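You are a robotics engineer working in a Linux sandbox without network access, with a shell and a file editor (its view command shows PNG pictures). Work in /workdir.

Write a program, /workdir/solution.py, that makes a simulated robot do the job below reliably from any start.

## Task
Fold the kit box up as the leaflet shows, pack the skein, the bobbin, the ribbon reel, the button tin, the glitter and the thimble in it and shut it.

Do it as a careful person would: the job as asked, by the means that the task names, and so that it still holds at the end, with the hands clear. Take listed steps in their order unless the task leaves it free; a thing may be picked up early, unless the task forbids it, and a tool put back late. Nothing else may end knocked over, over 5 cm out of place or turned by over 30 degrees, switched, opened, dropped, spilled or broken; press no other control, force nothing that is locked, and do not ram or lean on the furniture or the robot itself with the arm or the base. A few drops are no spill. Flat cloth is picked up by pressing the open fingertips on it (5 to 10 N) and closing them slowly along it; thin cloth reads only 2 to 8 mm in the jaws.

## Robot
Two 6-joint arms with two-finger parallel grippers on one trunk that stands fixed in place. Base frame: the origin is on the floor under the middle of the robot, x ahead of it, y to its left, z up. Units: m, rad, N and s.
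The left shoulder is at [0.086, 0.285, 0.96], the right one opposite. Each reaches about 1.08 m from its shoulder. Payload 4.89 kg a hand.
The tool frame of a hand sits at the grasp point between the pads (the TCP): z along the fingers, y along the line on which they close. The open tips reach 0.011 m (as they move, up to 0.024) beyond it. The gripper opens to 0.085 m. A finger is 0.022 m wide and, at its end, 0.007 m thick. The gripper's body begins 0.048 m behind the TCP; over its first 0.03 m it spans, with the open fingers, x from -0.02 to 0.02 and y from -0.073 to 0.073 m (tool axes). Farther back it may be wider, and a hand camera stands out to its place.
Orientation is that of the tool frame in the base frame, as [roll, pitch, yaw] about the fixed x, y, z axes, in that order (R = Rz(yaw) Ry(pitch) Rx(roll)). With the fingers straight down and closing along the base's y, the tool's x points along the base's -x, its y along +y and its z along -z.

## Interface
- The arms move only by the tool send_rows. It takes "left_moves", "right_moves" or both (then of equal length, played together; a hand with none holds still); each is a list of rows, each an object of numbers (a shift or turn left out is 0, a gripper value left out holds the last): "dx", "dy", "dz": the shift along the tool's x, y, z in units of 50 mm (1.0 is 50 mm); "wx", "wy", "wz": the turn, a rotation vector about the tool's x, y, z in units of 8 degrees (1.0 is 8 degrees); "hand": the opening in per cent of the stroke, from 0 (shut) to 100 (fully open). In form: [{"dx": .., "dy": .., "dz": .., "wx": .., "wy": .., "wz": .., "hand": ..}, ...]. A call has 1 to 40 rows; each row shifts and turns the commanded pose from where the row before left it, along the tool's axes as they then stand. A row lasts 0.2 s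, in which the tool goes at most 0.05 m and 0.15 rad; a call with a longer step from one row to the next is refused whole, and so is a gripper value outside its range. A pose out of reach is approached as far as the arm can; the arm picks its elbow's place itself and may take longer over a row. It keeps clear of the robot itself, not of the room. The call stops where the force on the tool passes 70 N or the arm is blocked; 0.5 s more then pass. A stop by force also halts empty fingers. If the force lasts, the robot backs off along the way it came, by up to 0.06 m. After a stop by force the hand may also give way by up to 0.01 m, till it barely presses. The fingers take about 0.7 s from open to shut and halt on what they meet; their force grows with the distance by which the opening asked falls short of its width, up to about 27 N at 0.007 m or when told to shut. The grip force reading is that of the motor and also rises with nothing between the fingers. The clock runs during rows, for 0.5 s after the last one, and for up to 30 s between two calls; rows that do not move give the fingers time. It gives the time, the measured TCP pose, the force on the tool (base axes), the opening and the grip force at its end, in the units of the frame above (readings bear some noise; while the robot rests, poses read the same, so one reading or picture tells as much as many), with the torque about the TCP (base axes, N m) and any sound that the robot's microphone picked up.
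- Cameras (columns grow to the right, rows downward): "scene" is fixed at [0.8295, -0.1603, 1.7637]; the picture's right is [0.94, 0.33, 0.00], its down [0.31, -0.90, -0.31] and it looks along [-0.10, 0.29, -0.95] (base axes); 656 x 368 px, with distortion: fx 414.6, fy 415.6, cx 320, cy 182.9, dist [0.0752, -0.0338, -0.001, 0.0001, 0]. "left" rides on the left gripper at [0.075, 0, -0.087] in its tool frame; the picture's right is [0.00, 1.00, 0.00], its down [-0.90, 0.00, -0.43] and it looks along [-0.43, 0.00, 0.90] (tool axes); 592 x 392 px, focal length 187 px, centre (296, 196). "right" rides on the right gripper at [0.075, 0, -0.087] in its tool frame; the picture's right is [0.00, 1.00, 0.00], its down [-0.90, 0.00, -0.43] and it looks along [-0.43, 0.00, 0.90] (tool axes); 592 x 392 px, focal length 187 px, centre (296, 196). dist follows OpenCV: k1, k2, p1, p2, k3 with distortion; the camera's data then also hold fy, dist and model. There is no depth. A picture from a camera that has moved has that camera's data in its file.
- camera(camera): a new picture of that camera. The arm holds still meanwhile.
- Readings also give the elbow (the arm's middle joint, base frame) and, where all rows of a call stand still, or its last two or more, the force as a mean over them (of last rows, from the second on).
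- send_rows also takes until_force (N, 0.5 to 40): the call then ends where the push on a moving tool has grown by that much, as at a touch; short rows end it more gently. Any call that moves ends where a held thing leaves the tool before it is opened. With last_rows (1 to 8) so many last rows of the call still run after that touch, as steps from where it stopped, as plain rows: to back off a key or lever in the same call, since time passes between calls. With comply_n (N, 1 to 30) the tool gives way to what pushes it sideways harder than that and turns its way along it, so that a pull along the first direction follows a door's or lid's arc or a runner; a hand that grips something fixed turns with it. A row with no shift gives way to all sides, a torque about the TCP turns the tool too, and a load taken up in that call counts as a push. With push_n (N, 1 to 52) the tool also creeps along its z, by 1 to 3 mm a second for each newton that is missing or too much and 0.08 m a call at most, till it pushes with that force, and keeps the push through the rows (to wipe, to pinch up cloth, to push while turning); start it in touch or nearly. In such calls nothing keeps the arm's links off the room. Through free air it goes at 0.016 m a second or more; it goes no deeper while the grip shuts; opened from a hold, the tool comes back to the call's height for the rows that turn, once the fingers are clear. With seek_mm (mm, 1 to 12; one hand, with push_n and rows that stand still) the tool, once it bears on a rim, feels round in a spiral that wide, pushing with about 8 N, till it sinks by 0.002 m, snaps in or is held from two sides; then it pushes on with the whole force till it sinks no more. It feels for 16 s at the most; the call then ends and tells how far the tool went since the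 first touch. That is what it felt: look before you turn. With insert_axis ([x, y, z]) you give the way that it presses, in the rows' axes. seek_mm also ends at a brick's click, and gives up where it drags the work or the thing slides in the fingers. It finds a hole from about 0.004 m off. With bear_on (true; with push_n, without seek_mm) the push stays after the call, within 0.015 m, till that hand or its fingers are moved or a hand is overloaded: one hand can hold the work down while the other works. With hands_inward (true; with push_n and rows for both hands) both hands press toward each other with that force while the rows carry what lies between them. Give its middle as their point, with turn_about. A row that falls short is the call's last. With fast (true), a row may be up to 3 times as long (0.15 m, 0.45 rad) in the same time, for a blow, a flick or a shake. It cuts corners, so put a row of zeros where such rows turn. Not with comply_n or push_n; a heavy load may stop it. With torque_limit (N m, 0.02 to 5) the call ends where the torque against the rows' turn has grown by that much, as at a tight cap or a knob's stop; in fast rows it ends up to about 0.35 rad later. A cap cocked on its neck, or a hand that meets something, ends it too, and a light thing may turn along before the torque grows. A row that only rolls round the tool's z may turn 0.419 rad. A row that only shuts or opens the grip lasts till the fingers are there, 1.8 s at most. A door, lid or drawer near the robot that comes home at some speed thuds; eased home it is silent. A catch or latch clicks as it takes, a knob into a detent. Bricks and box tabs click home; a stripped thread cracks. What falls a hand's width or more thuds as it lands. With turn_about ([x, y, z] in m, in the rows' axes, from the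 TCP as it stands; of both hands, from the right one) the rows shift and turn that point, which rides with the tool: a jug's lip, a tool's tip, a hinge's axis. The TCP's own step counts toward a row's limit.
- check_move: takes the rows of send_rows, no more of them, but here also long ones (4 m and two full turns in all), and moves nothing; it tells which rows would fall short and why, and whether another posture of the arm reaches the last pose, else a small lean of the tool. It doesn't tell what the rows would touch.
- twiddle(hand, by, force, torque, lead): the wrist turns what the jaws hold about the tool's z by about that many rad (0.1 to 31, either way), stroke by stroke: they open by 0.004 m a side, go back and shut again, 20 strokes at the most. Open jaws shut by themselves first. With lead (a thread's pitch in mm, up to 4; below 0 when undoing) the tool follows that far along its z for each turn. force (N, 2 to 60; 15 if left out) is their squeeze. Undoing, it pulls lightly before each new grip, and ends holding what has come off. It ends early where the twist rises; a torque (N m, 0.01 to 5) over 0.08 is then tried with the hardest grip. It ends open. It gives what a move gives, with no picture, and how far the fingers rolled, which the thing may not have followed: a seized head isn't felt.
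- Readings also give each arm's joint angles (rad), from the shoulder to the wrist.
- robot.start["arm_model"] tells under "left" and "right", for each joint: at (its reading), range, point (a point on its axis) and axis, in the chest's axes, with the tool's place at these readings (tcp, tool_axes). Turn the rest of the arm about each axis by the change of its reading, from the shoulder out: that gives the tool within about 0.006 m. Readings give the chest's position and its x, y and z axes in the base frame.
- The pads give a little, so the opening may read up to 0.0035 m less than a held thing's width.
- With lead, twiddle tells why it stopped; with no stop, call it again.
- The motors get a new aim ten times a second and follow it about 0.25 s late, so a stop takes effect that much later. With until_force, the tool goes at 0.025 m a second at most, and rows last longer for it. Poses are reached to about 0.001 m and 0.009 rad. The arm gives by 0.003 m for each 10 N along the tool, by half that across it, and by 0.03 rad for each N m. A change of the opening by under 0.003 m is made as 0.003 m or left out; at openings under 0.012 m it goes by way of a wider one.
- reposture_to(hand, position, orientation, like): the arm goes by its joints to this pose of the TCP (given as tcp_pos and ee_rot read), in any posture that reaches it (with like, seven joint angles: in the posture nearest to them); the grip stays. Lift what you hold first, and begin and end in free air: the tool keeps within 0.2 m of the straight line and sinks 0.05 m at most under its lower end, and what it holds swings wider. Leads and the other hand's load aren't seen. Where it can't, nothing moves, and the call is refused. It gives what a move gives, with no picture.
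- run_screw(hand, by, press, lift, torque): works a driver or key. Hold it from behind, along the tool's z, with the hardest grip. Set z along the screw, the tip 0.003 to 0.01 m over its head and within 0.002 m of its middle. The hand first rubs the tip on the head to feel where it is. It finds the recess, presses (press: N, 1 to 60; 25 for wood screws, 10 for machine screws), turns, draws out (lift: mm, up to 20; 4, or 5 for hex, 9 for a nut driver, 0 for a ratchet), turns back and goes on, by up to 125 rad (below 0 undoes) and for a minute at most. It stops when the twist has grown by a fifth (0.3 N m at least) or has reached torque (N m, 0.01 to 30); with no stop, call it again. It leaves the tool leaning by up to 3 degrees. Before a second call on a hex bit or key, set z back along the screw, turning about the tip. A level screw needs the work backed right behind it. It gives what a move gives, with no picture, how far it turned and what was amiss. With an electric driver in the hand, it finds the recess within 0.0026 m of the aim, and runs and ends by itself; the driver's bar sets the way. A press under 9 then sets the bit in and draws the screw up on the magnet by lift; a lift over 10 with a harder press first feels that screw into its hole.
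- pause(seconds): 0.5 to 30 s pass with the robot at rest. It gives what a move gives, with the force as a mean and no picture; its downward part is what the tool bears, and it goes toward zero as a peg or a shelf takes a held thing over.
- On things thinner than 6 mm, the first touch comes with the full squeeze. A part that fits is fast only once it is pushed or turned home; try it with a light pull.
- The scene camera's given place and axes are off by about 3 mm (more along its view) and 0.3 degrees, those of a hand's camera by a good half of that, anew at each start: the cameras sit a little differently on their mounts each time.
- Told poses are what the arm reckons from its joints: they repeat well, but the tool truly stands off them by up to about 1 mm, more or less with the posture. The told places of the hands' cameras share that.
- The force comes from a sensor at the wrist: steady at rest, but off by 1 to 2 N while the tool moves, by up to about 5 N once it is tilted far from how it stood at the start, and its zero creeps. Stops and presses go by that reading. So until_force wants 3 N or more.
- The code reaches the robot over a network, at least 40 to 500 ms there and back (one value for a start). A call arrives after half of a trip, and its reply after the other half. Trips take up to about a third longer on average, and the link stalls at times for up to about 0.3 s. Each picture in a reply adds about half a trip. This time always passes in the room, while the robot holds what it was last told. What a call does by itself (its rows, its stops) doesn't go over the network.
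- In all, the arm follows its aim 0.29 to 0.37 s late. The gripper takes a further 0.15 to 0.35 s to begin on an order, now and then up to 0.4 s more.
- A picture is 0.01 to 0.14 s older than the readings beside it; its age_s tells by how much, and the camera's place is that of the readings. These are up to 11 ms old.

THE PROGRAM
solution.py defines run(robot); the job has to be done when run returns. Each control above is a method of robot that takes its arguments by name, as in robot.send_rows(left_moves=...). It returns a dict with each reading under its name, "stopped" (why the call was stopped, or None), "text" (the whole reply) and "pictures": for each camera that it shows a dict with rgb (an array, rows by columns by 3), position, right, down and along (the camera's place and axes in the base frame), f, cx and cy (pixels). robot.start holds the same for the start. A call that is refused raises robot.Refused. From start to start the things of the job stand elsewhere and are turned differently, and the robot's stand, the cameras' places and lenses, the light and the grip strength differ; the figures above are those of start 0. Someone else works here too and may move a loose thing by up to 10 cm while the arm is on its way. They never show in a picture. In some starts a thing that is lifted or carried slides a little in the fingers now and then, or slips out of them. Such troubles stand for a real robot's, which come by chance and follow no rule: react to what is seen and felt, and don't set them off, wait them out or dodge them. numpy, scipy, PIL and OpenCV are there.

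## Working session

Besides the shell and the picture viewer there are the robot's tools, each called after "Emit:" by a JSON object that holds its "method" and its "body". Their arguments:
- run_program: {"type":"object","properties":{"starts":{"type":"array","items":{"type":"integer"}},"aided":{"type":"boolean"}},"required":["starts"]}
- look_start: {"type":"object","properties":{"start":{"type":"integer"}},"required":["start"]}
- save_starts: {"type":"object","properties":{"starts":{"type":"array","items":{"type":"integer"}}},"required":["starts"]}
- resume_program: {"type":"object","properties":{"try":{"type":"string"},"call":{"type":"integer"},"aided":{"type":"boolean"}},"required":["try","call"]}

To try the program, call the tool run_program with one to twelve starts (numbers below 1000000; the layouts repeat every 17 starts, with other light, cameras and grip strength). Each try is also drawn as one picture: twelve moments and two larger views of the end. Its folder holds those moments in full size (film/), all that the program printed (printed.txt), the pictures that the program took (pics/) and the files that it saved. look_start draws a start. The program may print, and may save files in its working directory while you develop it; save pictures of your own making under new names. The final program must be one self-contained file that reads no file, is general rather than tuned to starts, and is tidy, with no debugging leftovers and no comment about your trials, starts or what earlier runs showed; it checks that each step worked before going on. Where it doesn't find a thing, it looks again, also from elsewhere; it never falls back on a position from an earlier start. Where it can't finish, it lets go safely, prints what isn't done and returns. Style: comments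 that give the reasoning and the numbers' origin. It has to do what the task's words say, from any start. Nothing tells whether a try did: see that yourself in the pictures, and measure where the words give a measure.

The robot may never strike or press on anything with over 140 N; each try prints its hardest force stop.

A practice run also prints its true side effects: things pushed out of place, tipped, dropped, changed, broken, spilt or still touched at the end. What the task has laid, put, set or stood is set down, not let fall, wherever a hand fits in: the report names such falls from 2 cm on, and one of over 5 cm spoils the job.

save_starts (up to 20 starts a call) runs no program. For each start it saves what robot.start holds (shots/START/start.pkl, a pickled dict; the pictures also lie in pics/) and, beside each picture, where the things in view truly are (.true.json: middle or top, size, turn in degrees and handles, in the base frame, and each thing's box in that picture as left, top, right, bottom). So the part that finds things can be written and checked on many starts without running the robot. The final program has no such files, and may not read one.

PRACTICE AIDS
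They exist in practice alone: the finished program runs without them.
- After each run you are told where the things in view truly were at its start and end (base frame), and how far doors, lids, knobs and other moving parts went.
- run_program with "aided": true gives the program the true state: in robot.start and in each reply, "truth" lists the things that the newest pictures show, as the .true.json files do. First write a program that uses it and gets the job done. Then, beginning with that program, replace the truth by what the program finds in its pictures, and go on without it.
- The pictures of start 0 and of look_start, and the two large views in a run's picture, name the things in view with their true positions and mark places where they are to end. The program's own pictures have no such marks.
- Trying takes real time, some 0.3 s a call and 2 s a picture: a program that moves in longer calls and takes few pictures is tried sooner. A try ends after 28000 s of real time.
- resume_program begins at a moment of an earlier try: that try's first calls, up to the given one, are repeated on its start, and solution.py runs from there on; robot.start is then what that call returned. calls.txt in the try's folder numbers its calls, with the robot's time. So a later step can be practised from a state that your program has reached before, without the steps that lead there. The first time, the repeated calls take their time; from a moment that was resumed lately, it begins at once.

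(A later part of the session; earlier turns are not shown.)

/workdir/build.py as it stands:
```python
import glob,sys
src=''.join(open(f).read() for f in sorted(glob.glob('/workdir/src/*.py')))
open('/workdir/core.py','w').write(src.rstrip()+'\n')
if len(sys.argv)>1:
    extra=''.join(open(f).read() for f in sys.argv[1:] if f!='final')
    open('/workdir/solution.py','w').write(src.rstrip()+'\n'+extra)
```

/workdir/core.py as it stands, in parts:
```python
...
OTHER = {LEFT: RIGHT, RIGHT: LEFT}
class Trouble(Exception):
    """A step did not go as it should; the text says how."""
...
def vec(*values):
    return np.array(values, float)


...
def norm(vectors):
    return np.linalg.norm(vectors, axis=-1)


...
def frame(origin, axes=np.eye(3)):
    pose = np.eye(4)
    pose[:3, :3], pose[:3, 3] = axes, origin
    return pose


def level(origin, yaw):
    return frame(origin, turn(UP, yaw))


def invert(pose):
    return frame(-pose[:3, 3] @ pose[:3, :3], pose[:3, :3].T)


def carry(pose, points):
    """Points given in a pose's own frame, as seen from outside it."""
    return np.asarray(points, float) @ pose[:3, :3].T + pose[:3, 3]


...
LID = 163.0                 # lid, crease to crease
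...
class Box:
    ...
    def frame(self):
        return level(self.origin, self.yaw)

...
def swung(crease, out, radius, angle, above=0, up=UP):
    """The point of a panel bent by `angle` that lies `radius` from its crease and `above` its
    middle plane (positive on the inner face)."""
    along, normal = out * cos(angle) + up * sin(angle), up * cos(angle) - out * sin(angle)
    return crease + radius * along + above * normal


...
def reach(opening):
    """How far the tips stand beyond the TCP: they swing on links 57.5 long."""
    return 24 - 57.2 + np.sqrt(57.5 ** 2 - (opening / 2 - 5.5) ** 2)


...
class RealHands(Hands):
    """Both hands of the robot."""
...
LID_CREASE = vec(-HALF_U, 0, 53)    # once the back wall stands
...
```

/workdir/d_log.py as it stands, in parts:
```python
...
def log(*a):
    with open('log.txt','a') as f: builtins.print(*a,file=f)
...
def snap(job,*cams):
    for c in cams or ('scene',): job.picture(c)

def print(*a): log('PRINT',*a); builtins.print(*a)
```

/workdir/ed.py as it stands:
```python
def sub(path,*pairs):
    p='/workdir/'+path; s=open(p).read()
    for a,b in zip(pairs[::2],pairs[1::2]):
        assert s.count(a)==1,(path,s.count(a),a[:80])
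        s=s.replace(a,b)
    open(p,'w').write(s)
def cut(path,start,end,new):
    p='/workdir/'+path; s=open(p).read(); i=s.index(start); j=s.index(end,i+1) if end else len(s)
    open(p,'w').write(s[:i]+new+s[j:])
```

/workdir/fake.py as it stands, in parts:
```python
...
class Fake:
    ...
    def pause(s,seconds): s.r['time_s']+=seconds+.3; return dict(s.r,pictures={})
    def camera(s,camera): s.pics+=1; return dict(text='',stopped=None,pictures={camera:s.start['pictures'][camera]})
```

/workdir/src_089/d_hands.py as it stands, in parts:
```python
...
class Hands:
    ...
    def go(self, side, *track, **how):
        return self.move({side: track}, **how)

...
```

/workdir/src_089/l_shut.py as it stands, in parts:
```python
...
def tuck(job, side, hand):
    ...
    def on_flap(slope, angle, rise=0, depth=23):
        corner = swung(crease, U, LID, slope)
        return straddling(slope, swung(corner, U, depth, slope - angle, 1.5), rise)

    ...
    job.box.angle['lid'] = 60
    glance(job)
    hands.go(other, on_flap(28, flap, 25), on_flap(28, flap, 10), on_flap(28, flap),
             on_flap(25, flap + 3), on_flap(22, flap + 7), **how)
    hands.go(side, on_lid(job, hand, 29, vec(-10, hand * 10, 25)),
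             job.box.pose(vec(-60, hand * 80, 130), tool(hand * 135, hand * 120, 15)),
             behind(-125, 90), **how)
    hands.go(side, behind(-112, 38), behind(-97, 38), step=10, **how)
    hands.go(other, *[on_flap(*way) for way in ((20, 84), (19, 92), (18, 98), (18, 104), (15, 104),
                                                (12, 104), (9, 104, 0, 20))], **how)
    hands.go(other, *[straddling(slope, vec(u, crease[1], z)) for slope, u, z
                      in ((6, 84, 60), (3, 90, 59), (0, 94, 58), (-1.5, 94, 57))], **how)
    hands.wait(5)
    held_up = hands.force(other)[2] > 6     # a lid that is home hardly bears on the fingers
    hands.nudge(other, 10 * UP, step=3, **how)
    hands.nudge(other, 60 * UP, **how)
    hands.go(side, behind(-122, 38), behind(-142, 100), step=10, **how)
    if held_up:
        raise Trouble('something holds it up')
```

Emit:
{"method": "run_program", "body": {"starts": [86,93], "aided": true}}

```text
start 86: the program ran to its end; ended at 915 s after 419 calls; force stops 0; side effects: none; picture: runs/091_start86/film.png
truly, at the start (base frame, m): kit box middle [0.568, 0.359, 0.741], turned 87.0 degrees; skein middle [0.978, 0.419, 0.756], turned -134.0 degrees; kit box inside top [0.566, 0.359, 0.743], turned 87.0 degrees; bobbin middle [1.035, 0.232, 0.753], turned 42.0 degrees; button tin middle [0.846, 0.441, 0.75], turned -95.0 degrees; glitter middle [0.883, 0.357, 0.752], turned 25.0 degrees; thimble middle [0.827, 0.341, 0.751], turned -145.0 degrees; kit box right back ear middle [0.463, 0.482, 0.741], turned to 0.0 degrees (shut 90.0, open 0.0); kit box left side middle [0.56, 0.242, 0.741], turned to 0.0 degrees (shut 90.0, open 0.0); kit box left front ear middle [0.673, 0.235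, 0.741], turned to -0.0 degrees (shut 90.0, open 0.0); kit box right side middle [0.575, 0.476, 0.741], turned to 0.0 degrees (shut 90.0, open 0.0); kit box right lid wing middle [0.352, 0.479, 0.741], turned to 0.0 degrees (shut 90.0, open 0.0); kit box back wall middle [0.456, 0.365, 0.741], turned to -0.0 degrees (shut 90.0, open 0.0); kit box left back ear middle [0.449, 0.249, 0.741], turned to 0.0 degrees (shut 90.0, open 0.0); kit box lid middle [0.349, 0.372, 0.741], turned to 0.0 degrees (shut 90.0, open 0.0); leaflet middle [0.673, 0.726, 0.873], turned 2.0 degrees
truly, at the end (base frame, m): kit box inside top [0.525, 0.307, 0.743], turned 141.0 degrees; kit box wall top middle [0.578, 0.374, 0.792], turned to 91.9 degrees (shut 90.0, open 0.0); kit box lid middle [0.522, 0.303, 0.79], turned to 93.9 degrees (shut 90.0, open 0.0); kit box inner wall middle [0.576, 0.371, 0.767], turned to 87.3 degrees (shut 90.0, open 0.0); kit box front wall middle [0.581, 0.376, 0.767], turned to 89.4 degrees (shut 90.0, open 0.0); kit box right side middle [0.455, 0.366, 0.767], turned to 89.7 degrees (shut 90.0, open 0.0); kit box left lid wing middle [0.591, 0.251, 0.77], turned to 89.6 degrees (shut 90.0, open 0.0); kit box left side middle [0.597, 0.251, 0.767], turned to 89.9 degrees (shut 90.0, open 0.0); kit box back wall middle [0.471, 0.24, 0.767], turned to 87.9 degrees (shut 90.0, open 0.0); leaflet middle [0.673, 0.726, 0.873], turned 2.0 degrees
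truly, parts that move: kit box right back ear turns from 90 (shut) to 0 (open) degrees: 0 at the start, -75.3 to 161 on the way, 92 at the end; kit box left side turns from 90 (shut) to 0 (open) degrees: 0 at the start, 0 to 158.9 on the way, 89.9 at the end; kit box left front ear turns from 90 (shut) to 0 (open) degrees: -0 at the start, -71.8 to 162.4 on the way, 89.6 at the end; kit box right side turns from 90 (shut) to 0 (open) degrees: 0 at the start, 0 to 160 on the way, 89.7 at the end; kit box right lid wing turns from 90 (shut) to 0 (open) degrees: 0 at the start, 0 to 160.8 on the way, 93.7 at the end; kit box back wall turns from 90 (shut) to 0 (open) degrees: -0 at the start, -0.2 to 90.5 on the way, 87.9 at the end; kit box left back ear turns from 90 (shut) to 0 (open) degrees: 0 at the start, -71.8 to 163 on the way, 91.9 at the end; kit box lid turns from 90 (shut) to 0 (open) degrees: 0 at the start, -0.4 to 93.9 on the way, 93.9 at the end
The box is folded, packed and shut.

start 93: the program ran to its end; ended at 904 s after 426 calls; force stops 0; side effects: none; picture: runs/091_start93/film.png
truly, at the start (base frame, m): kit box middle [0.616, 0.268, 0.741], turned 91.0 degrees; skein middle [1.084, 0.242, 0.756], turned 80.0 degrees; kit box inside top [0.614, 0.268, 0.743], turned 91.0 degrees; bobbin middle [0.939, 0.374, 0.753], turned 124.0 degrees; ribbon reel middle [0.933, 0.205, 0.749], turned -120.0 degrees; button tin middle [1.009, 0.428, 0.75], turned -68.0 degrees; glitter middle [0.91, 0.278, 0.752], turned -23.0 degrees; thimble middle [0.889, 0.368, 0.751], turned 43.0 degrees; kit box right back ear middle [0.502, 0.382, 0.741], turned to 0.0 degrees (shut 90.0, open 0.0); kit box right lid wing middle [0.391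, 0.37, 0.741], turned to 0.0 degrees (shut 90.0, open 0.0); kit box right side middle [0.613, 0.385, 0.741], turned to 0.0 degrees (shut 90.0, open 0.0); kit box back wall middle [0.504, 0.266, 0.741], turned to -0.0 degrees (shut 90.0, open 0.0); kit box lid middle [0.397, 0.263, 0.741], turned to 0.0 degrees (shut 90.0, open 0.0); kit box left back ear middle [0.507, 0.149, 0.741], turned to 0.0 degrees (shut 90.0, open 0.0); kit box lid flap middle [0.294, 0.261, 0.741], turned to 0.0 degrees (shut 90.0, open 0.0); kit box left side middle [0.618, 0.151, 0.741], turned to 0.0 degrees (shut 90.0, open 0.0)
truly, at the end (base frame, m): kit box inside top [0.621, 0.174, 0.743], turned 89.0 degrees; kit box wall top middle [0.707, 0.172, 0.792], turned to 92.2 degrees (shut 90.0, open 0.0); kit box lid middle [0.616, 0.174, 0.791], turned to 93.1 degrees (shut 90.0, open 0.0); kit box inner wall middle [0.703, 0.172, 0.767], turned to 87.0 degrees (shut 90.0, open 0.0); kit box front wall middle [0.71, 0.172, 0.767], turned to 89.5 degrees (shut 90.0, open 0.0); kit box right lid wing middle [0.621, 0.26, 0.771], turned to 91.7 degrees (shut 90.0, open 0.0); kit box right side middle [0.625, 0.265, 0.767], turned to 89.9 degrees (shut 90.0, open 0.0); kit box left lid wing middle [0.617, 0.087, 0.771], turned to 90.0 degrees (shut 90.0, open 0.0); kit box left side middle [0.621, 0.082, 0.767], turned to 90.2 degrees (shut 90.0, open 0.0); kit box back wall middle [0.535, 0.176, 0.767], turned to 87.8 degrees (shut 90.0, open 0.0)
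truly, parts that move: kit box right back ear turns from 90 (shut) to 0 (open) degrees: 0 at the start, -74.6 to 161 on the way, 91.6 at the end; kit box right lid wing turns from 90 (shut) to 0 (open) degrees: 0 at the start, 0 to 157.5 on the way, 91.7 at the end; kit box right side turns from 90 (shut) to 0 (open) degrees: 0 at the start, 0 to 159.8 on the way, 89.9 at the end; kit box back wall turns from 90 (shut) to 0 (open) degrees: -0 at the start, -0.2 to 90.5 on the way, 87.8 at the end; kit box lid turns from 90 (shut) to 0 (open) degrees: 0 at the start, -0.3 to 93.1 on the way, 93.1 at the end; kit box left back ear turns from 90 (shut) to 0 (open) degrees: 0 at the start, -73.1 to 160.6 on the way, 91.6 at the end; kit box lid flap turns from 90 (shut) to 0 (open) degrees: 0 at the start, 0 to 120.8 on the way, 86.7 at the end; kit box left side turns from 90 (shut) to 0 (open) degrees: 0 at the start, 0 to 159.3 on the way, 90.2 at the end
The box is folded, packed and shut.
```

```bash
cd /workdir && grep -n "lower_lid" -A32 runs/091_start86/log.txt | tail -45 | cut -c1-230; cat > d_y.py <<'EOF'

def run(robot):
    np.set_printoptions(suppress=True,precision=1,linewidth=200)
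    st=robot.start
    r=robot.pause(seconds=0.5); T={}
    for c in ('left','right','scene'):
        p=robot.camera(camera=c); tt=p['truth']; tt=tt.get('things',tt) if isinstance(tt,dict) else tt
        T.update({t['name']:t for t in tt})
    k=T.get('kit box') or T.get('kit box inside')
    print('box',k['name'],k.get('centre'),k.get('top'),k['yaw'],k.get('tilt'))
    c=vec(*(k.get('centre') or k['top']))*1000; F=level(vec(c[0],c[1],740),k['yaw']-90)
    if 'inside' in k['name']: F=F@frame(vec(2,0,0))
    for n,t in T.items():
        if 'now' in t: print(n[8:],carry(invert(F),1000*vec(*t['centre'])),t['now'],end='; ')
    print()
    for s in OTHER:
        P=frame(1000*vec(*r[s+'_tcp_pos']),Rotation.from_euler('xyz',r[s+'_ee_rot']).as_matrix()); w=1000*r[s+'_width']
        print(s,[carry(invert(F)@P,vec(0,y*w/2,reach(w))) for y in (1,-1)],round(w),vec(*r[s+'_ft_force'])@F[:3,:3])
    print(st.get('text','')[:300])
EOF
python build.py d_y.py
```

```text
699:    begin 2.4 lower_lid ['right', -1] least 79 (array([80., 29., 62.]), [-0.41, -0.58, -0.71])
700-385 t837 R[-316.3  -51.5  219.1] F[ 0. -1.  0.] w0.0  
701-    off r [ 1.5 -0.5 -0.9] [ 0.2 -0.1  0.2]
702-386 t842 L[125.1  28.9 106.2] F[ 4.  2. -4.] w0.0  
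703-    off l [ 0.2  0.6 -1. ] [-0.   0.1 -0.3]
704-387   pic left true@[ 0.7 -0.7] 0.2 tilt0 rfe=90 ls=90 lfe=90 fw=89 wt=92 iw=87 flap=70 rw=90
705-388   pic right true@[ 0.7 -0.7] 0.2 tilt0 rfe=90 ls=90 lfe=90 fw=89 wt=92 iw=87 flap=70 rw=90
706-    locate 2 0.2 ['558/739'] est@[520.2 300.  739.5] 49.5 rs=90 rfe=90 rbe=96 ls=90 lfe=90 lbe=93 fw=90 wt=90 iw=90 bw=37 lid=-1 flap=70 rw=91 lw=94 | true@[1.4 1.5] 0.5 tilt0 rfe=90 ls=90 lfe=90 fw=89 wt=92 iw=87 flap=70 rw=9
707-      near ribbon reel 0 0.41/0.5 2
708-      near glitter 0 0.36/0.5 2
709-      near thimble 0 0.35/0.5 2
710:    begin 2.4 lower_lid ['right', -1] least 79 (array([80., 29., 62.]), [-0.41, -0.58, -0.71])
711-389 t846 L[124.7  28.5 106.4] F[-0.  0. -0.] w0.0  
712-    off l [ 0.3  0.1 -0.8] [-0.   0.1 -0.4]
713-390 t847 L[79.9 29.  67.6] F[0. 0. 0.] w0.0  
714-391 t848 L[81.  29.3 61.8] F[-2.  1. 27.] w0.0  
715-392 t849 L[80.7 29.2 61.9] F[-3.  0. 19.] w0.0  
716-393 t851 l[80.7 29.2 61.9] F[-3.  0. 20.] w0.0 R[-316.4  -51.9  219.4] F[0. 0. 0.] w0.0  
717-    off r [ 1.8 -0.8 -0.6] [ 0.2 -0.1  0.3]
718-394 t859 l[81.5 29.4 61.8] F[-1.  0. 19.] w0.0 R[  9.3 -50.5 150.7] F[-0. -1.  2.] w0.0  
719-395 t861 L[124.7  28.9 105.8] F[ 0. -0. -0.] w0.0  
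720-396 t865 L[ 48.5  25.5 183. ] F[-3. -3.  4.] w56.4  
721-    off l [ 0.1  0.7 -1. ] [ 0.   0.1 -0.4]
722-397 t867 R[ 27.5 -50.6 127. ] F[ 0. -1.  2.] w0.0  
723-    TRUE ribbon reel [561. 265. 752.] inbox [ -0.1 -53.7  12.5] yaw 41.0 tilt 0
724-    TRUE button tin [573. 318. 753.] inbox [ 48.  -28.4  13.5] yaw 1.0 tilt 0
725-    TRUE glitter [498. 261. 755.] inbox [-44.1  -8.4  15.5] yaw 60.0 tilt 0
726-398   pic left true@[4.9 0.5] 1.5 tilt0 rs=90 rfe=90 wt=92 iw=87 lid=58 flap=70 rw=90 lw=94
727-399   pic right true@[4.9 0.5] 1.5 tilt0 rs=90 rfe=90 fw=89 wt=92 iw=87 lid=58 flap=70 rw=90 lw=94
728-    locate 2 0.5 ['280/378'] est@[522.  305.2 739.5] 51.2 rs=90 rfe=90 rbe=96 ls=90 lfe=90 lbe=93 fw=90 wt=90 iw=90 bw=92 lid=57 flap=73 rw=91 lw=94 | true@[-0.4 -1.5] -0.2 tilt0 rs=90 rfe=90 fw=89 wt=92 iw=87 lid=58 flap=70 r
729-400 t871 L[52.5 25.6 93.3] F[0. 0. 1.] w53.6  
730-401 t875 R[-122.    23.3   82.1] F[-0. -1.  0.] w69.6  
731-402 t877 R[-94.3  22.8  30. ] F[-3. -1. -1.] w70.0  
732-403 t880 L[52.8 26.1 62.8] F[2. 2. 1.] w44.4 g4  
733-404 t882 L[64.8 25.8 48.4] F[-1. -1.  1.] w59.6  
734-405 t888   
735-406 t890 L[64.8 25.8 58. ] F[-0. -0. -0.] w59.2  
736-407 t891 L[ 64.7  25.7 118.4] F[-0. -0. -0.] w59.2  
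737-408 t894 R[-139.6   23.7   92.5] F[-0. -1.  0.] w70.0  
738-409 t897 L[ 58.3  25.5 249.2] F[-0. -0. -0.] w59.2  
739-410 t901 R[-158.2   24.7  250.1] F[ 0. -1. -0.] w70.0  
740-    TRUE skein [500. 326. 759.] inbox [ 2.4 30.2 19.5] yaw 141.0 tilt 0
741-    TRUE ribbon reel [565. 270. 752.] inbox [ -0.5 -55.5  12.5] yaw 41.0 tilt 0
742-    TRUE button tin [576. 323. 753.] inbox [ 47.7 -30.9  13.5] yaw 1.0 tilt 0
```

Emit:
{"method": "resume_program", "body": {"try": "090_start86", "call": 406, "aided": true}}

```text
start 86: the program ran to its end; ended at 897 s after 4 calls; force stops 0; side effects: kit box back is still touched; kit box lid is still touched; kit box flap is still touched; picture: runs/092_start86/film.png
truly, at the start (base frame, m): kit box middle [0.568, 0.359, 0.741], turned 87.0 degrees; skein middle [0.978, 0.419, 0.756], turned -134.0 degrees; kit box inside top [0.566, 0.359, 0.743], turned 87.0 degrees; bobbin middle [1.035, 0.232, 0.753], turned 42.0 degrees; button tin middle [0.846, 0.441, 0.75], turned -95.0 degrees; glitter middle [0.883, 0.357, 0.752], turned 25.0 degrees; thimble middle [0.827, 0.341, 0.751], turned -145.0 degrees; kit box right back ear middle [0.463, 0.482, 0.741], turned to 0.0 degrees (shut 90.0, open 0.0); kit box left side middle [0.56, 0.242, 0.741], turned to 0.0 degrees (shut 90.0, open 0.0); kit box left front ear middle [0.673, 0.235, 0.741], turned to -0.0 degrees (shut 90.0, open 0.0); kit box right side middle [0.575, 0.476, 0.741], turned to 0.0 degrees (shut 90.0, open 0.0); kit box right lid wing middle [0.352, 0.479, 0.741], turned to 0.0 degrees (shut 90.0, open 0.0); kit box back wall middle [0.456, 0.365, 0.741], turned to -0.0 degrees (shut 90.0, open 0.0); kit box left back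 ear middle [0.449, 0.249, 0.741], turned to 0.0 degrees (shut 90.0, open 0.0); kit box lid middle [0.349, 0.372, 0.741], turned to 0.0 degrees (shut 90.0, open 0.0); leaflet middle [0.673, 0.726, 0.873], turned 2.0 degrees
truly, at the end (base frame, m): kit box middle [0.523, 0.301, 0.741], turned 141.0 degrees; kit box lid flap middle [0.57, 0.36, 0.814], turned to 93.5 degrees (shut 90.0, open 0.0); kit box back wall middle [0.469, 0.234, 0.767], turned to 89.9 degrees (shut 90.0, open 0.0); kit box right back ear middle [0.423, 0.277, 0.767], turned to 91.9 degrees (shut 90.0, open 0.0); kit box wall top middle [0.576, 0.366, 0.792], turned to 94.9 degrees (shut 90.0, open 0.0); kit box front wall middle [0.578, 0.369, 0.767], turned to 89.5 degrees (shut 90.0, open 0.0); kit box lid middle [0.518, 0.295, 0.814], turned to 74.9 degrees (shut 90.0, open 0.0); kit box right front ear middle [0.527, 0.405, 0.767], turned to 89.6 degrees (shut 90.0, open 0.0); kit box right lid wing middle [0.457, 0.356, 0.796], turned to 92.7 degrees (shut 90.0, open 0.0); kit box right side middle [0.452, 0.359, 0.767], turned to 89.7 degrees (shut 90.0, open 0.0); kit box left lid wing middle [0.592, 0.247, 0.796], turned to 89.7 degrees (shut 90.0, open 0.0); kit box left side middle [0.595, 0.244, 0.767], turned to 89.9 degrees (shut 90.0, open 0.0); leaflet middle [0.673, 0.726, 0.873], turned 2.0 degrees
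truly, parts that move: kit box right back ear turns from 90 (shut) to 0 (open) degrees: 0 at the start, -77 to 160.2 on the way, 91.9 at the end; kit box left side turns from 90 (shut) to 0 (open) degrees: 0 at the start, 0 to 158.7 on the way, 89.9 at the end; kit box left front ear turns from 90 (shut) to 0 (open) degrees: -0 at the start, -71.3 to 161.3 on the way, 89.6 at the end; kit box right side turns from 90 (shut) to 0 (open) degrees: 0 at the start, 0 to 160.5 on the way, 89.7 at the end; kit box right lid wing turns from 90 (shut) to 0 (open) degrees: 0 at the start, 0 to 159 on the way, 92.7 at the end; kit box back wall turns from 90 (shut) to 0 (open) degrees: -0 at the start, -0.2 to 90.5 on the way, 89.9 at the end; kit box left back ear turns from 90 (shut) to 0 (open) degrees: 0 at the start, -71.3 to 161.9 on the way, 93.1 at the end; kit box lid turns from 90 (shut) to 0 (open) degrees: 0 at the start, -0.5 to 74.9 on the way, 74.9 at the end
box kit box [0.523, 0.301, 0.741] None 141.0 0
lid flap [75.4  0.6 74. ] 93.5; back wall [-86.1  -0.2  27. ] 89.9; right back ear [-81.6  62.6  27. ] 91.9; wall top [83.9 -0.3 52. ] 94.9; inner wall [79.6  0.2 27. ] 84.3; front wall [87.5  0.1 27. ] 89.5; lid [-7.8  0.1 74. ] 74.9; right front ear [83.3 62.3 27. ] 89.6; left back ear [-81.3 -63.3  27. ] 93.1; right lid wing [ 1.2 85.9 56. ] 92.7; right side [ 0.4 91.7 27. ] 89.7; left lid wing [  1.5 -87.6  56. ] 89.7; left side [  1.  -91.8  27. ] 89.9; 
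left [array([77. , 26.1, 67.2]), array([32. , 26.1, 85. ])] 48 [-1.4  2.6 27.9]
right [array([-98.9,  61.7,  36.8]), array([-98.2,  -9.1,  37.2])] 71 [ 0.6 -2.1  0. ]
time_s: 893.8
left_tcp_pos: [0.5419, 0.3658, 0.8358]
left_ee_rot: [-2.766, 0.0, 2.461]
left_ft_force: [-2.7, 0.2, 27.7]
left_ft_torque: [-0.95, 0.51, 0.1]
left_width: 0.0484
left_grip_force: 15.9
left_joint angles: [-0.279, 0.34, 0.0, 1.988, 2.016, 1.358, -0.993]
left_elbow: [0.1981, 0.452, 1.361]
r
```

```bash
cd /workdir && cat src/b_box.py | sed -n 1,105p; grep -n "def go" -A48 src/d_hands.py
```

```text
# ---------------------------------------------------------------------------------------------
# The box
# ---------------------------------------------------------------------------------------------

# The blank's sizes, measured on pictures of it lying flat.
CARD = 3.0                  # thickness; the creases hinge at half of it
HALF_U, HALF_V = 86.5, 91.5  # the floor, from its middle to the creases
WALL = 51.5                 # front and back wall, crease to crease
SIDE = 50.7                 # side wall, crease to free edge
INNER = 47.5                # inner front wall, crease to free edge
LID = 163.0                 # lid, crease to crease
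FLAP = 42.5                 # tuck flap and lid wings, crease to free edge


def both_halves(half):
    return half + [(u, -v) for u, v in reversed(half)]


def blank_panels():
    """For each panel: its parent, a point of its crease, the way away from it, its outline."""
    panels = {'floor': (None, (0, 0), (0, 0), both_halves([(-86.5, 91.5), (86.5, 91.5)]))}
    for s, hand in ((-1, RIGHT), (1, LEFT)):
        side = [(-83, 91.5), (83, 91.5), (83, 142.2), (-83, 142.2)]
        panels[f'{hand} side'] = ('floor', (0, s * 91.5), (0, s), [(u, s * v) for u, v in side])
        ear = [(83, 94), (142, 94), (142, 130), (123, 140), (83, 140)]
        for e, end in ((1, 'front'), (-1, 'back')):
            panels[f'{hand} {end} ear'] = (f'{hand} side', (e * 83, s * 117), (e, 0),
                                           [(e * u, s * v) for u, v in ear])
    inner = [(144.5, 88), (192, 85), (192, 66), (195, 66), (195, 34), (192, 34)]
    panels.update({
        'front wall': ('floor', (86.5, 0), (1, 0), both_halves([(86.5, 91), (138, 91)])),
        'wall top': ('front wall', (138, 0), (1, 0), both_halves([(138, 88), (144.5, 88)])),
        'inner wall': ('wall top', (144.5, 0), (1, 0), both_halves(inner)),
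        'back wall': ('floor', (-86.5, 0), (-1, 0), both_halves([(-138, 91), (-86.5, 91)])),
        'lid': ('back wall', (-138, 0), (-1, 0), both_halves([(-301, 87), (-138, 87)])),
        'flap': ('lid', (-301, 0), (-1, 0), both_halves([(-343.5, 70), (-301, 82)])),
    })
    wing = [(-293, 87), (-145, 87), (-150, 101), (-160, 114), (-174, 124), (-190, 129.5),
            (-277, 129.5)]
    for s, hand in ((-1, RIGHT), (1, LEFT)):
        panels[f'{hand} wing'] = ('lid', (-235, s * 87), (0, s), [(u, s * v) for u, v in wing])
    return {name: (parent, vec(*crease, CARD / 2), vec(*out, 0), np.array(outline, float))
            for name, (parent, crease, out, outline) in panels.items()}


PANELS = blank_panels()
# What stands square and fast once the inner wall's tabs are in their slots.
LOCKED = ('right side', 'left side', 'right front ear', 'left front ear', 'front wall', 'wall top',
          'inner wall')


class Box:
    """Where the box is and how far each crease is bent (0 flat, 90 square)."""

    def __init__(self, origin, yaw):
        self.origin, self.yaw = vec(*origin), yaw
        self.angle = dict.fromkeys(PANELS, 0.0)

    def bent(self, angles):
        box = Box(self.origin, self.yaw)
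        box.angle = {**self.angle, **angles}
        return box

    def moved(self, pose):
        return Box(pose[:3, 3], azimuth(pose[:3, 0])).bent(self.angle)

    @property
    def frame(self):
        return level(self.origin, self.yaw)

    def panel_frames(self):
        """For each panel, the pose that takes its place in the flat blank to where it is now."""
        frames = {}
        for name, (parent, crease, out, _) in PANELS.items():
            axes = turn((out[1], -out[0], 0), self.angle[name])
            fold = frame(crease - axes @ crease, axes)
            frames[name] = frames[parent] @ fold if parent else self.frame
        return frames

    def corners(self):
        return {name: carry(pose, np.insert(PANELS[name][3], 2, CARD / 2, axis=1))
                for name, pose in self.panel_frames().items()}

    def solids(self):
        """The panels that stand up from the table, as obstacles."""
        solids = []
        for name, pose in self.panel_frames().items():
            if pose[2, 2] < cos(4) or pose[2, 3] > self.origin[2] + CARD:
                low, high = PANELS[name][3].min(0), PANELS[name][3].max(0)
                middle = frame(vec(*(low + high) / 2, CARD / 2))
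                solids.append(Solid(pose @ middle, (*(high - low) / 2, CARD / 2)))
        return solids

    def pose(self, point, axes, spot=None):
        """The tool pose that puts a spot of the hand (the shut tips) at a point of this frame."""
        return self.frame @ frame(point - axes @ (TIP if spot is None else spot), axes)


def swung(crease, out, radius, angle, above=0, up=UP):
    """The point of a panel bent by `angle` that lies `radius` from its crease and `above` its
    middle plane (positive on the inner face)."""
    along, normal = out * cos(angle) + up * sin(angle), up * cos(angle) - out * sin(angle)
    return crease + radius * along + above * normal


140:    def go(self, side, *track, **how):
141-        return self.move({side: track}, **how)
142-
143-    def nudge(self, side, shift, **how):
144-        return self.go(side, shifted(self.pose[side], shift), **how)
145-
146-    def grip(self, side, opening, touch='card', **how):
147-        self.go(side, (self.pose[side], opening), touch=touch, **how)
148-
149-    def travel(self, goals, **how):
150-        """Bring hands through free air to {side: (pose, opening)}."""
151-        for side, (pose, opening) in goals.items():
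152-            self.pose[side], self.opening[side] = pose, opening
153-            self.first.setdefault(side, (pose, opening))
154-        self.move({side: [goal] for side, goal in goals.items()}, **how)
155-
156-    def measured(self, side):
157-        """Where the tool is; in a rehearsal, where it was sent."""
158-        return self.pose[side]
159-
160-    def width(self, side):
161-        """What the jaws read; in a rehearsal, what was asked."""
162-        return self.opening[side]
163-
164-    def force(self, side):
165-        """The force on a hand; none in a rehearsal."""
166-        return np.zeros(3)
167-
168-    def wait(self, seconds):
169-        """Stand still; nothing to rehearse."""
170-
171-    def press(self, side, direction, force, within):
172-        """Go on or back along `direction` till the push is `force`; nothing to rehearse."""
173-
174-    def holds(self, side, force=4):
175-        """Whether the jaws press on something with this force; in a rehearsal they do."""
176-        return True
177-
178-    def expect_hold(self, side, least, most):
179-        """Check that the jaws hold something of a width in this range; nothing to rehearse."""
180-
181-    def expect_height(self, side, least, most):
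182-        """The same for the height over the table at which something holds the tips up."""
183-
184-    def route(self, side, goal, opening):
185-        """Poses that lead through free air to `goal`, or None.
186-
187-        Place, lean and the last joint's angle are blended, so the hand turns the way round that
188-        does not meet that joint's stop.  Tried in turn: straight there; up, over and down; and
```

```bash
cd /workdir && sed -n '/^class RealHands/,$p' src/d_hands.py
```

```text
class RealHands(Hands):
    """Both hands of the robot."""

    live = True

    def __init__(self, robot, room):
        self.robot, self.reply = robot, robot.start
        super().__init__(room, {side: self.measured(side) for side in OTHER},
                         {side: self.width(side) for side in OTHER})
        self.zero = {side: vec(*self.reply[f'{side}_ft_force']) for side in OTHER}

    def measured(self, side):
        axes = Rotation.from_euler('xyz', self.reply[f'{side}_ee_rot']).as_matrix()
        return frame(1000 * vec(*self.reply[f'{side}_tcp_pos']), axes)

    def width(self, side):
        return min(1000 * self.reply[f'{side}_width'], STROKE)

    def force(self, side):
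        return vec(*self.reply[f'{side}_ft_force']) - self.zero[side]

    def call(self, control, **arguments):
        try:
            reply = getattr(self.robot, control)(**arguments)
        except self.robot.Refused as refusal:
            raise Trouble(f'the robot refused a call: {refusal}') from None
        self.clicks += sum(line.count('click') for line in reply['text'].splitlines()
                           if line.startswith('heard'))
        if control != 'camera':     # that one brings no readings
            self.reply = reply
        return reply

    def wait(self, seconds):
        self.call('pause', seconds=seconds)

    def move(self, tracks, step=30, touch=None, shapes=None, close=False, until_force=None):
        steps, rows = self.steps(tracks, step), {}
        for side, (poses, openings) in steps.items():
            posture = Posture(side, poses)
            if posture.spare[1:].min() < min(0.2, posture.spare[0]) or not posture.smooth():
                raise NoWay(f'out of the {side} arm\'s reach')
            rows[side] = []
            for i in range(1, len(poses)):
                change = invert(poses[i - 1]) @ poses[i]
                twist = Rotation.from_matrix(change[:3, :3]).as_rotvec(degrees=True)
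                row = dict(zip(('dx', 'dy', 'dz', 'wx', 'wy', 'wz'),
                               [*(change[:3, 3] / 50).tolist(), *(twist / 8).tolist()]))
                if openings[i] != openings[i - 1]:
                    row['hand'] = float(np.clip(100 * openings[i] / STROKE, 0, 100))
                rows[side].append(row)
        count, options = len(poses) - 1, {'until_force': until_force} if until_force else {}
        holding = [side for side in OTHER if self.holds(side) and not close]
        for first in range(0, count, 40):
            last = min(first + 40, count)
            self.call('send_rows', **{f'{side}_moves': rows[side][first:last] for side in rows},
                      **options)
            for side, (poses, openings) in steps.items():
                self.pose[side], self.opening[side] = poses[last], openings[last]
            stopped = self.reply['stopped']
            if not stopped:
                continue
            if until_force and 'as was asked' in stopped:
                # The robot then aims at the point of the way that the tool got to.
                for side, (poses, _) in steps.items():
                    fine = np.concatenate([between(*ends, 60) for ends in zip(poses, poses[1:])])
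                    here = self.measured(side)
                    self.pose[side] = min(fine, key=lambda pose: sum(apart(pose, here)))
                return True
            # After any other stop, it aims at where the hands are.
            for side in OTHER:
                self.pose[side] = self.measured(side)
                if side not in holding:
                    self.opening[side] = self.width(side)
            carrying = any(np.ptp(steps[side][1]) == 0 for side in holding if side in steps)
            if 'left the tool' not in stopped or carrying:
                raise Trouble(stopped.split(';')[0])
            # It also says so when a soft thing gives way to jaws that close; the caller checks the
            # grip.  And when open jaws cease to touch the card with both fingers; that is no loss.
            if all(np.allclose(poses[0], poses[-1]) and openings[-1] < openings[0]
                   for poses, openings in steps.values()):
                return False
            row = first + int(re.search(r'row (\d+)', stopped)[1])
            return self.move({side: list(zip(*steps[side]))[row:] for side in steps}, step,
                             close=close, until_force=until_force)
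        return False

    def press(self, side, direction, force, within):
        for _ in range(6):
            missing = force + self.force(side) @ direction
            if abs(missing) < 0.15 * force or within <= 0:
                break
            further = np.clip(missing / self.STIFFNESS, -6, min(within, 6))
            self.nudge(side, further * direction, step=4)
            within -= further
        if -self.force(side) @ direction < 0.4 * force:
            raise Trouble(f'the {side} hand met nothing where it was to push')

    def holds(self, side, force=4):
        # Empty jaws read up to 2 N while they stand open, but the full force when they are shut.
        return self.width(side) > 1.5 and self.reply[f'{side}_grip_force'] > force

    def expect_hold(self, side, least, most):
        if not self.holds(side):
            raise Trouble(f'the {side} jaws hold nothing')
        if not least <= self.width(side) <= most:
            raise Trouble(f'the {side} jaws read {self.width(side):.0f} mm, not {least} to {most}')

    def expect_height(self, side, least, most):
        height = carry(self.measured(side), TIP)[2] - self.room.top
        if not least <= height <= most:
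            raise Trouble(f'the {side} hand rests {height:.0f} mm high, not {least} to {most}')

    def travel(self, goals, **how):
        goals = {side: (pose, opening) for side, (pose, opening) in goals.items()
                 if max(apart(self.pose[side], pose)) > 0.1 or opening != self.opening[side]}
        # One hand after the other, first the one whose goal is clear of where the other is now.
        # If each is in the other's way, both first go home.
        gaps = {side: gap_between(Posture(side, pose).spheres(opening), self.spheres(OTHER[side]))
                for side, (pose, opening) in goals.items()}
        order = sorted(goals, key=lambda side: -min(gaps[side][0], 25))
        direct = list(itertools.permutations((side, goals[side]) for side in order))
        detours = itertools.permutations((side, (self.home(side), self.opening[side]))
                                         for side in order)
        for legs in direct + [detour + rest for detour in detours for rest in direct]:
            trial, routes = Hands(self.room, self.pose, self.opening), []
            for side, (pose, opening) in legs:
                routes.append(trial.route(side, pose, opening))
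                if routes[-1] is None:
                    break
                trial.pose[side], trial.opening[side] = pose, opening
            else:
                for (side, (_, opening)), route in zip(legs, routes):
                    self.follow(side, route, opening)
                return
        raise NoWay('no free way for the arms')

    def home(self, side):
        """High in front of the arm's own shoulder, above all that stands on the table."""
        y = SHOULDER[1] if side == RIGHT else -SHOULDER[1]
        return frame(vec(420, y, self.room.top + 360), tool(180))

    def follow(self, side, poses, opening):
        """Play a finely cut route in rows of nearly full length, and check where it ended."""
        cost = np.cumsum([0] + [max(far / 44, angle / (self.ROW_TURN - 0.7)) + 1e-6 for far, angle
                                in map(apart, poses[:-1], poses[1:])])
        track = []
        for at in span(0, cost[-1], 1)[1:-1]:
            i = np.searchsorted(cost, at) - 1
            fine = between(poses[i], poses[i + 1], 20)
            track.append(fine[min(19, int(20 * (at - cost[i]) / (cost[i + 1] - cost[i])))])
        # The last row stands still, so that the arm has settled for a picture.
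        self.go(side, *[(pose, opening) for pose in track + [poses[-1]] * 2], step=49)
        for patience in (True, False):
            far, angle = apart(self.measured(side), self.pose[side])
            if far < 2.5 and angle < 1.2:       # twice what the arm is said to be good to
                break
            if patience:
                self.wait(0.7)
            else:
                # Rows are steps from the robot's own aim, and a stop has moved that.
                self.pose[side] = self.measured(side)
                if far > 15 or angle > 6:
                    raise Trouble(f'the {side} arm did not get where it was sent')
                self.go(side, poses[-1], poses[-1])
        self.zero[side] = vec(*self.reply[f'{side}_ft_force'])
```

```bash
cd /workdir && cat > e.py <<'EOF'
from ed import *
sub('src/l_shut.py',
"""    hands.go(other, *[on_flap(*way) for way in ((20, 84), (19, 92), (18, 98), (18, 104), (15, 104),
                                                (12, 104), (9, 104, 0, 20))], **how)
""",
"""    hands.go(other, on_flap(20, 84), on_flap(19, 92), on_flap(18, 98), **how)
    # The flap's edge clears the front wall from 96 on.  It is bent no farther than it has to be, as
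    # its spring holds the lid down; and it goes down only once the lagging fingers are there.
    for bend in (104, 108, 113):
        hands.go(other, on_flap(18, bend), on_flap(18, bend), **how)
        if not hands.go(other, on_flap(15, bend), on_flap(12, bend), until_force=9, **how):
            break
    else:
        raise Trouble('the flap does not go in')
    hands.go(other, on_flap(9, 104, 0, 20), **how)
""")
EOF
python e.py; awk 'length>100' src/*.py; sed -n '/    def move(self, tracks, step=30, touch=None, shapes=None, close=False, until_force=None):/,/def go/p' src/d_hands.py | head -50; sed -n '/    def steps/,/^$/p' src/d_hands.py; cat d_run.py
```

```text
    def move(self, tracks, step=30, touch=None, shapes=None, close=False, until_force=None):
        """Move along tracks by `step` a row.  `touch` and `shapes` are as in Room.gap; `close`
        marks work where the hands are nearer to each other than their spheres can tell.  Returns
        whether the move was ended by meeting `until_force`."""
        bodies = {}
        for side, (poses, openings) in self.steps(tracks, self.CHECK_STEP).items():
            posture = Posture(side, poses)
            self.spare = min(self.spare, posture.spare.min())
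            if self.spare < 1 or not posture.smooth():
                raise NoWay(f'out of the {side} arm\'s reach')
            bodies[side] = spheres = posture.spheres(openings)
            self.least = min(self.least, self.room.gap(spheres, touch, shapes).min(),
                             own_gap(spheres).min())
            self.pose[side], self.opening[side] = poses[-1], openings[-1]
            self.swept.append(spheres)
        if len(self.pose) == 2:
            left, right = (bodies[s] if s in bodies else self.spheres(s) for s in (LEFT, RIGHT))
            self.least = min(self.least, gap_between(left, right, not close).min())
        if self.least < 0:
            raise NoWay('something is in the way')
        return False

    def go(self, side, *track, **how):
    def move(self, tracks, step=30, touch=None, shapes=None, close=False, until_force=None):
        steps, rows = self.steps(tracks, step), {}
        for side, (poses, openings) in steps.items():
            posture = Posture(side, poses)
            if posture.spare[1:].min() < min(0.2, posture.spare[0]) or not posture.smooth():
                raise NoWay(f'out of the {side} arm\'s reach')
            rows[side] = []
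            for i in range(1, len(poses)):
                change = invert(poses[i - 1]) @ poses[i]
                twist = Rotation.from_matrix(change[:3, :3]).as_rotvec(degrees=True)
                row = dict(zip(('dx', 'dy', 'dz', 'wx', 'wy', 'wz'),
                               [*(change[:3, 3] / 50).tolist(), *(twist / 8).tolist()]))
                if openings[i] != openings[i - 1]:
                    row['hand'] = float(np.clip(100 * openings[i] / STROKE, 0, 100))
                rows[side].append(row)
        count, options = len(poses) - 1, {'until_force': until_force} if until_force else {}
        holding = [side for side in OTHER if self.holds(side) and not close]
        for first in range(0, count, 40):
            last = min(first + 40, count)
            self.call('send_rows', **{f'{side}_moves': rows[side][first:last] for side in rows},
                      **options)
            for side, (poses, openings) in steps.items():
                self.pose[side], self.opening[side] = poses[last], openings[last]
            stopped = self.reply['stopped']
            if not stopped:
                continue
            if until_force and 'as was asked' in stopped:
    def steps(self, tracks, step):
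        """Cut tracks into steps of equal number: {side: (poses, openings)}."""
        out = {side: ([self.pose[side]], [self.opening[side]]) for side in tracks}
        for ways in zip(*tracks.values()):
            ways = [way if isinstance(way, tuple) else (way, out[side][1][-1])
                    for side, way in zip(tracks, ways)]
            sizes = [apart(out[side][0][-1], pose) for side, (pose, _) in zip(tracks, ways)]
            count = max(math.ceil(max(far / step, angle / self.ROW_TURN, 1) - 1e-6)
                        for far, angle in sizes)
            for side, (pose, opening) in zip(tracks, ways):
                out[side][0].extend(between(out[side][0][-1], pose, count))
                out[side][1].extend([opening] * count)
        return {side: (np.array(poses), np.array(openings, float))
                for side, (poses, openings) in out.items()}



_steps=steps
def steps():
    for purpose,step,args in _steps():
        def wrapped(job,*a,step=step,purpose=purpose):
            JOB[0]=job
            try: step(job,*a)
            except Exception:
                log(traceback.format_exc()); raise
            mark(purpose)
        yield purpose,wrapped,args
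_find=find
def find(job,name):
    _find(job,name); t=job.room.things[name]; s=''
    if name in LAST: s=' err %.0f'%norm(t.frame[:2,3]-1000*vec(*LAST[name]['centre'][:2]))
    log('    found',name,t.frame[:2,3],'tip',t.tip,'yaw %.0f'%azimuth(t.frame[:3,0]),'inbox',carry(invert(job.box.frame),t.frame[:3,3])[:2],s)
_near=match_near
def match_near(room,thing,pictures):
    m=_near(room,thing,pictures)
    if m.views>0.5: log('      near',thing.name,thing.tip,'%.2f/%.1f'%m[1:],len(pictures))
    return m
run=guarded(run)
```

```bash
cd /workdir && cat > e.py <<'EOF'
from ed import *
cut('src/l_shut.py',"    hands.go(other, on_flap(20, 84), on_flap(19, 92)","    hands.go(other, on_flap(9, 104, 0, 20), **how)",
"""    hands.go(other, on_flap(20, 88), **how)
    # The flap's edge clears the front wall from 96 on.  It is bent no farther than it has to be, as
    # its spring holds the lid down; and it is lowered only once the slow fingers have got there.
    for bend in (104, 110, 116):
        hands.go(other, on_flap(18, bend), on_flap(18, bend), **how)
        if not hands.go(other, on_flap(15, bend), on_flap(12, bend), until_force=9, **how):
            break
    else:
        raise Trouble('the flap does not go in')
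""")
EOF
python e.py; sed -n 55,85p src/l_shut.py; cat >> d_run.py <<'EOF'
_mv=RealHands.move
def _move(self,tracks,*a,**k):
    if k.get('until_force')==9 and k.get('close'): log('FLAP'); snap(JOB[0],*tracks)
    return _mv(self,tracks,*a,**k)
RealHands.move=_move
EOF
python - <<'EOF'
from core import *
crease=LID_CREASE
for s,a,d in ((28,70,23),(25,73,23),(22,77,23),(20,84,23),(20,88,23),(19,92,23),(18,98,23),(18,104,23),(18,110,23),(18,116,23),(15,104,23),(12,104,23),(9,104,20)):
    up=swung(crease,U,LID-42,s,1.5); c=swung(crease,U,LID,s); lo=swung(c,U,d,s-a,1.5); tip=swung(c,U,42.5,s-a)
    print(s,a,round(norm(lo-up),1),lo.round(1),tip.round(1))
EOF
```

```text
    hands.go(side, on_lid(job, hand, 35), on_lid(job, hand, 29), step=8, **how)
    job.box.angle['lid'] = 60
    glance(job)
    hands.go(other, on_flap(28, flap, 25), on_flap(28, flap, 10), on_flap(28, flap),
             on_flap(25, flap + 3), on_flap(22, flap + 7), **how)
    hands.go(side, on_lid(job, hand, 29, vec(-10, hand * 10, 25)),
             job.box.pose(vec(-60, hand * 80, 130), tool(hand * 135, hand * 120, 15)),
             behind(-125, 90), **how)
    hands.go(side, behind(-112, 38), behind(-97, 38), step=10, **how)
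    hands.go(other, on_flap(20, 88), **how)
    # The flap's edge clears the front wall from 96 on.  It is bent no farther than it has to be, as
    # its spring holds the lid down; and it is lowered only once the slow fingers have got there.
    for bend in (104, 110, 116):
        hands.go(other, on_flap(18, bend), on_flap(18, bend), **how)
        if not hands.go(other, on_flap(15, bend), on_flap(12, bend), until_force=9, **how):
            break
    else:
        raise Trouble('the flap does not go in')
    hands.go(other, on_flap(9, 104, 0, 20), **how)
    hands.go(other, *[straddling(slope, vec(u, crease[1], z)) for slope, u, z
                      in ((6, 84, 60), (3, 90, 59), (0, 94, 58), (-1.5, 94, 57))], **how)
    hands.wait(5)
    held_up = hands.force(other)[2] > 6     # a lid that is home hardly bears on the fingers
    hands.nudge(other, 10 * UP, step=3, **how)
    hands.nudge(other, 60 * UP, **how)
    hands.go(side, behind(-122, 38), behind(-142, 100), step=10, **how)
    if held_up:
        raise Trouble('something holds it up')


28 70 56.0 [ 75.5   0.  115.2] [ 89.    0.  101.1]
25 73 55.2 [ 77.7   0.  105.8] [89.7  0.  90.3]
22 77 54.0 [79.1  0.  96.1] [89.   0.  79.2]
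20 84 51.9 [78.1  0.  88.7] [85.3  0.  70.6]
20 88 50.6 [76.7  0.  88. ] [82.6  0.  69.3]
19 92 49.2 [75.8  0.  84.5] [80.   0.  65.4]
18 98 47.1 [74.  0. 81.] [75.9  0.  61.5]
18 104 44.9 [71.6  0.  80.5] [71.5  0.  61. ]
18 110 42.7 [69.2  0.  80.3] [67.   0.  60.9]
18 116 40.3 [66.8  0.  80.4] [62.6  0.  61.3]
15 104 44.9 [72.8  0.  72.2] [71.7  0.  52.7]
12 104 44.9 [73.6  0.  63.9] [71.5  0.  44.4]
9 104 44.1 [74.2  0.  58.4] [70.8  0.  36.2]
```

```bash
cd /workdir && python build.py d_log.py d_run.py
```

```text
(no output)
```

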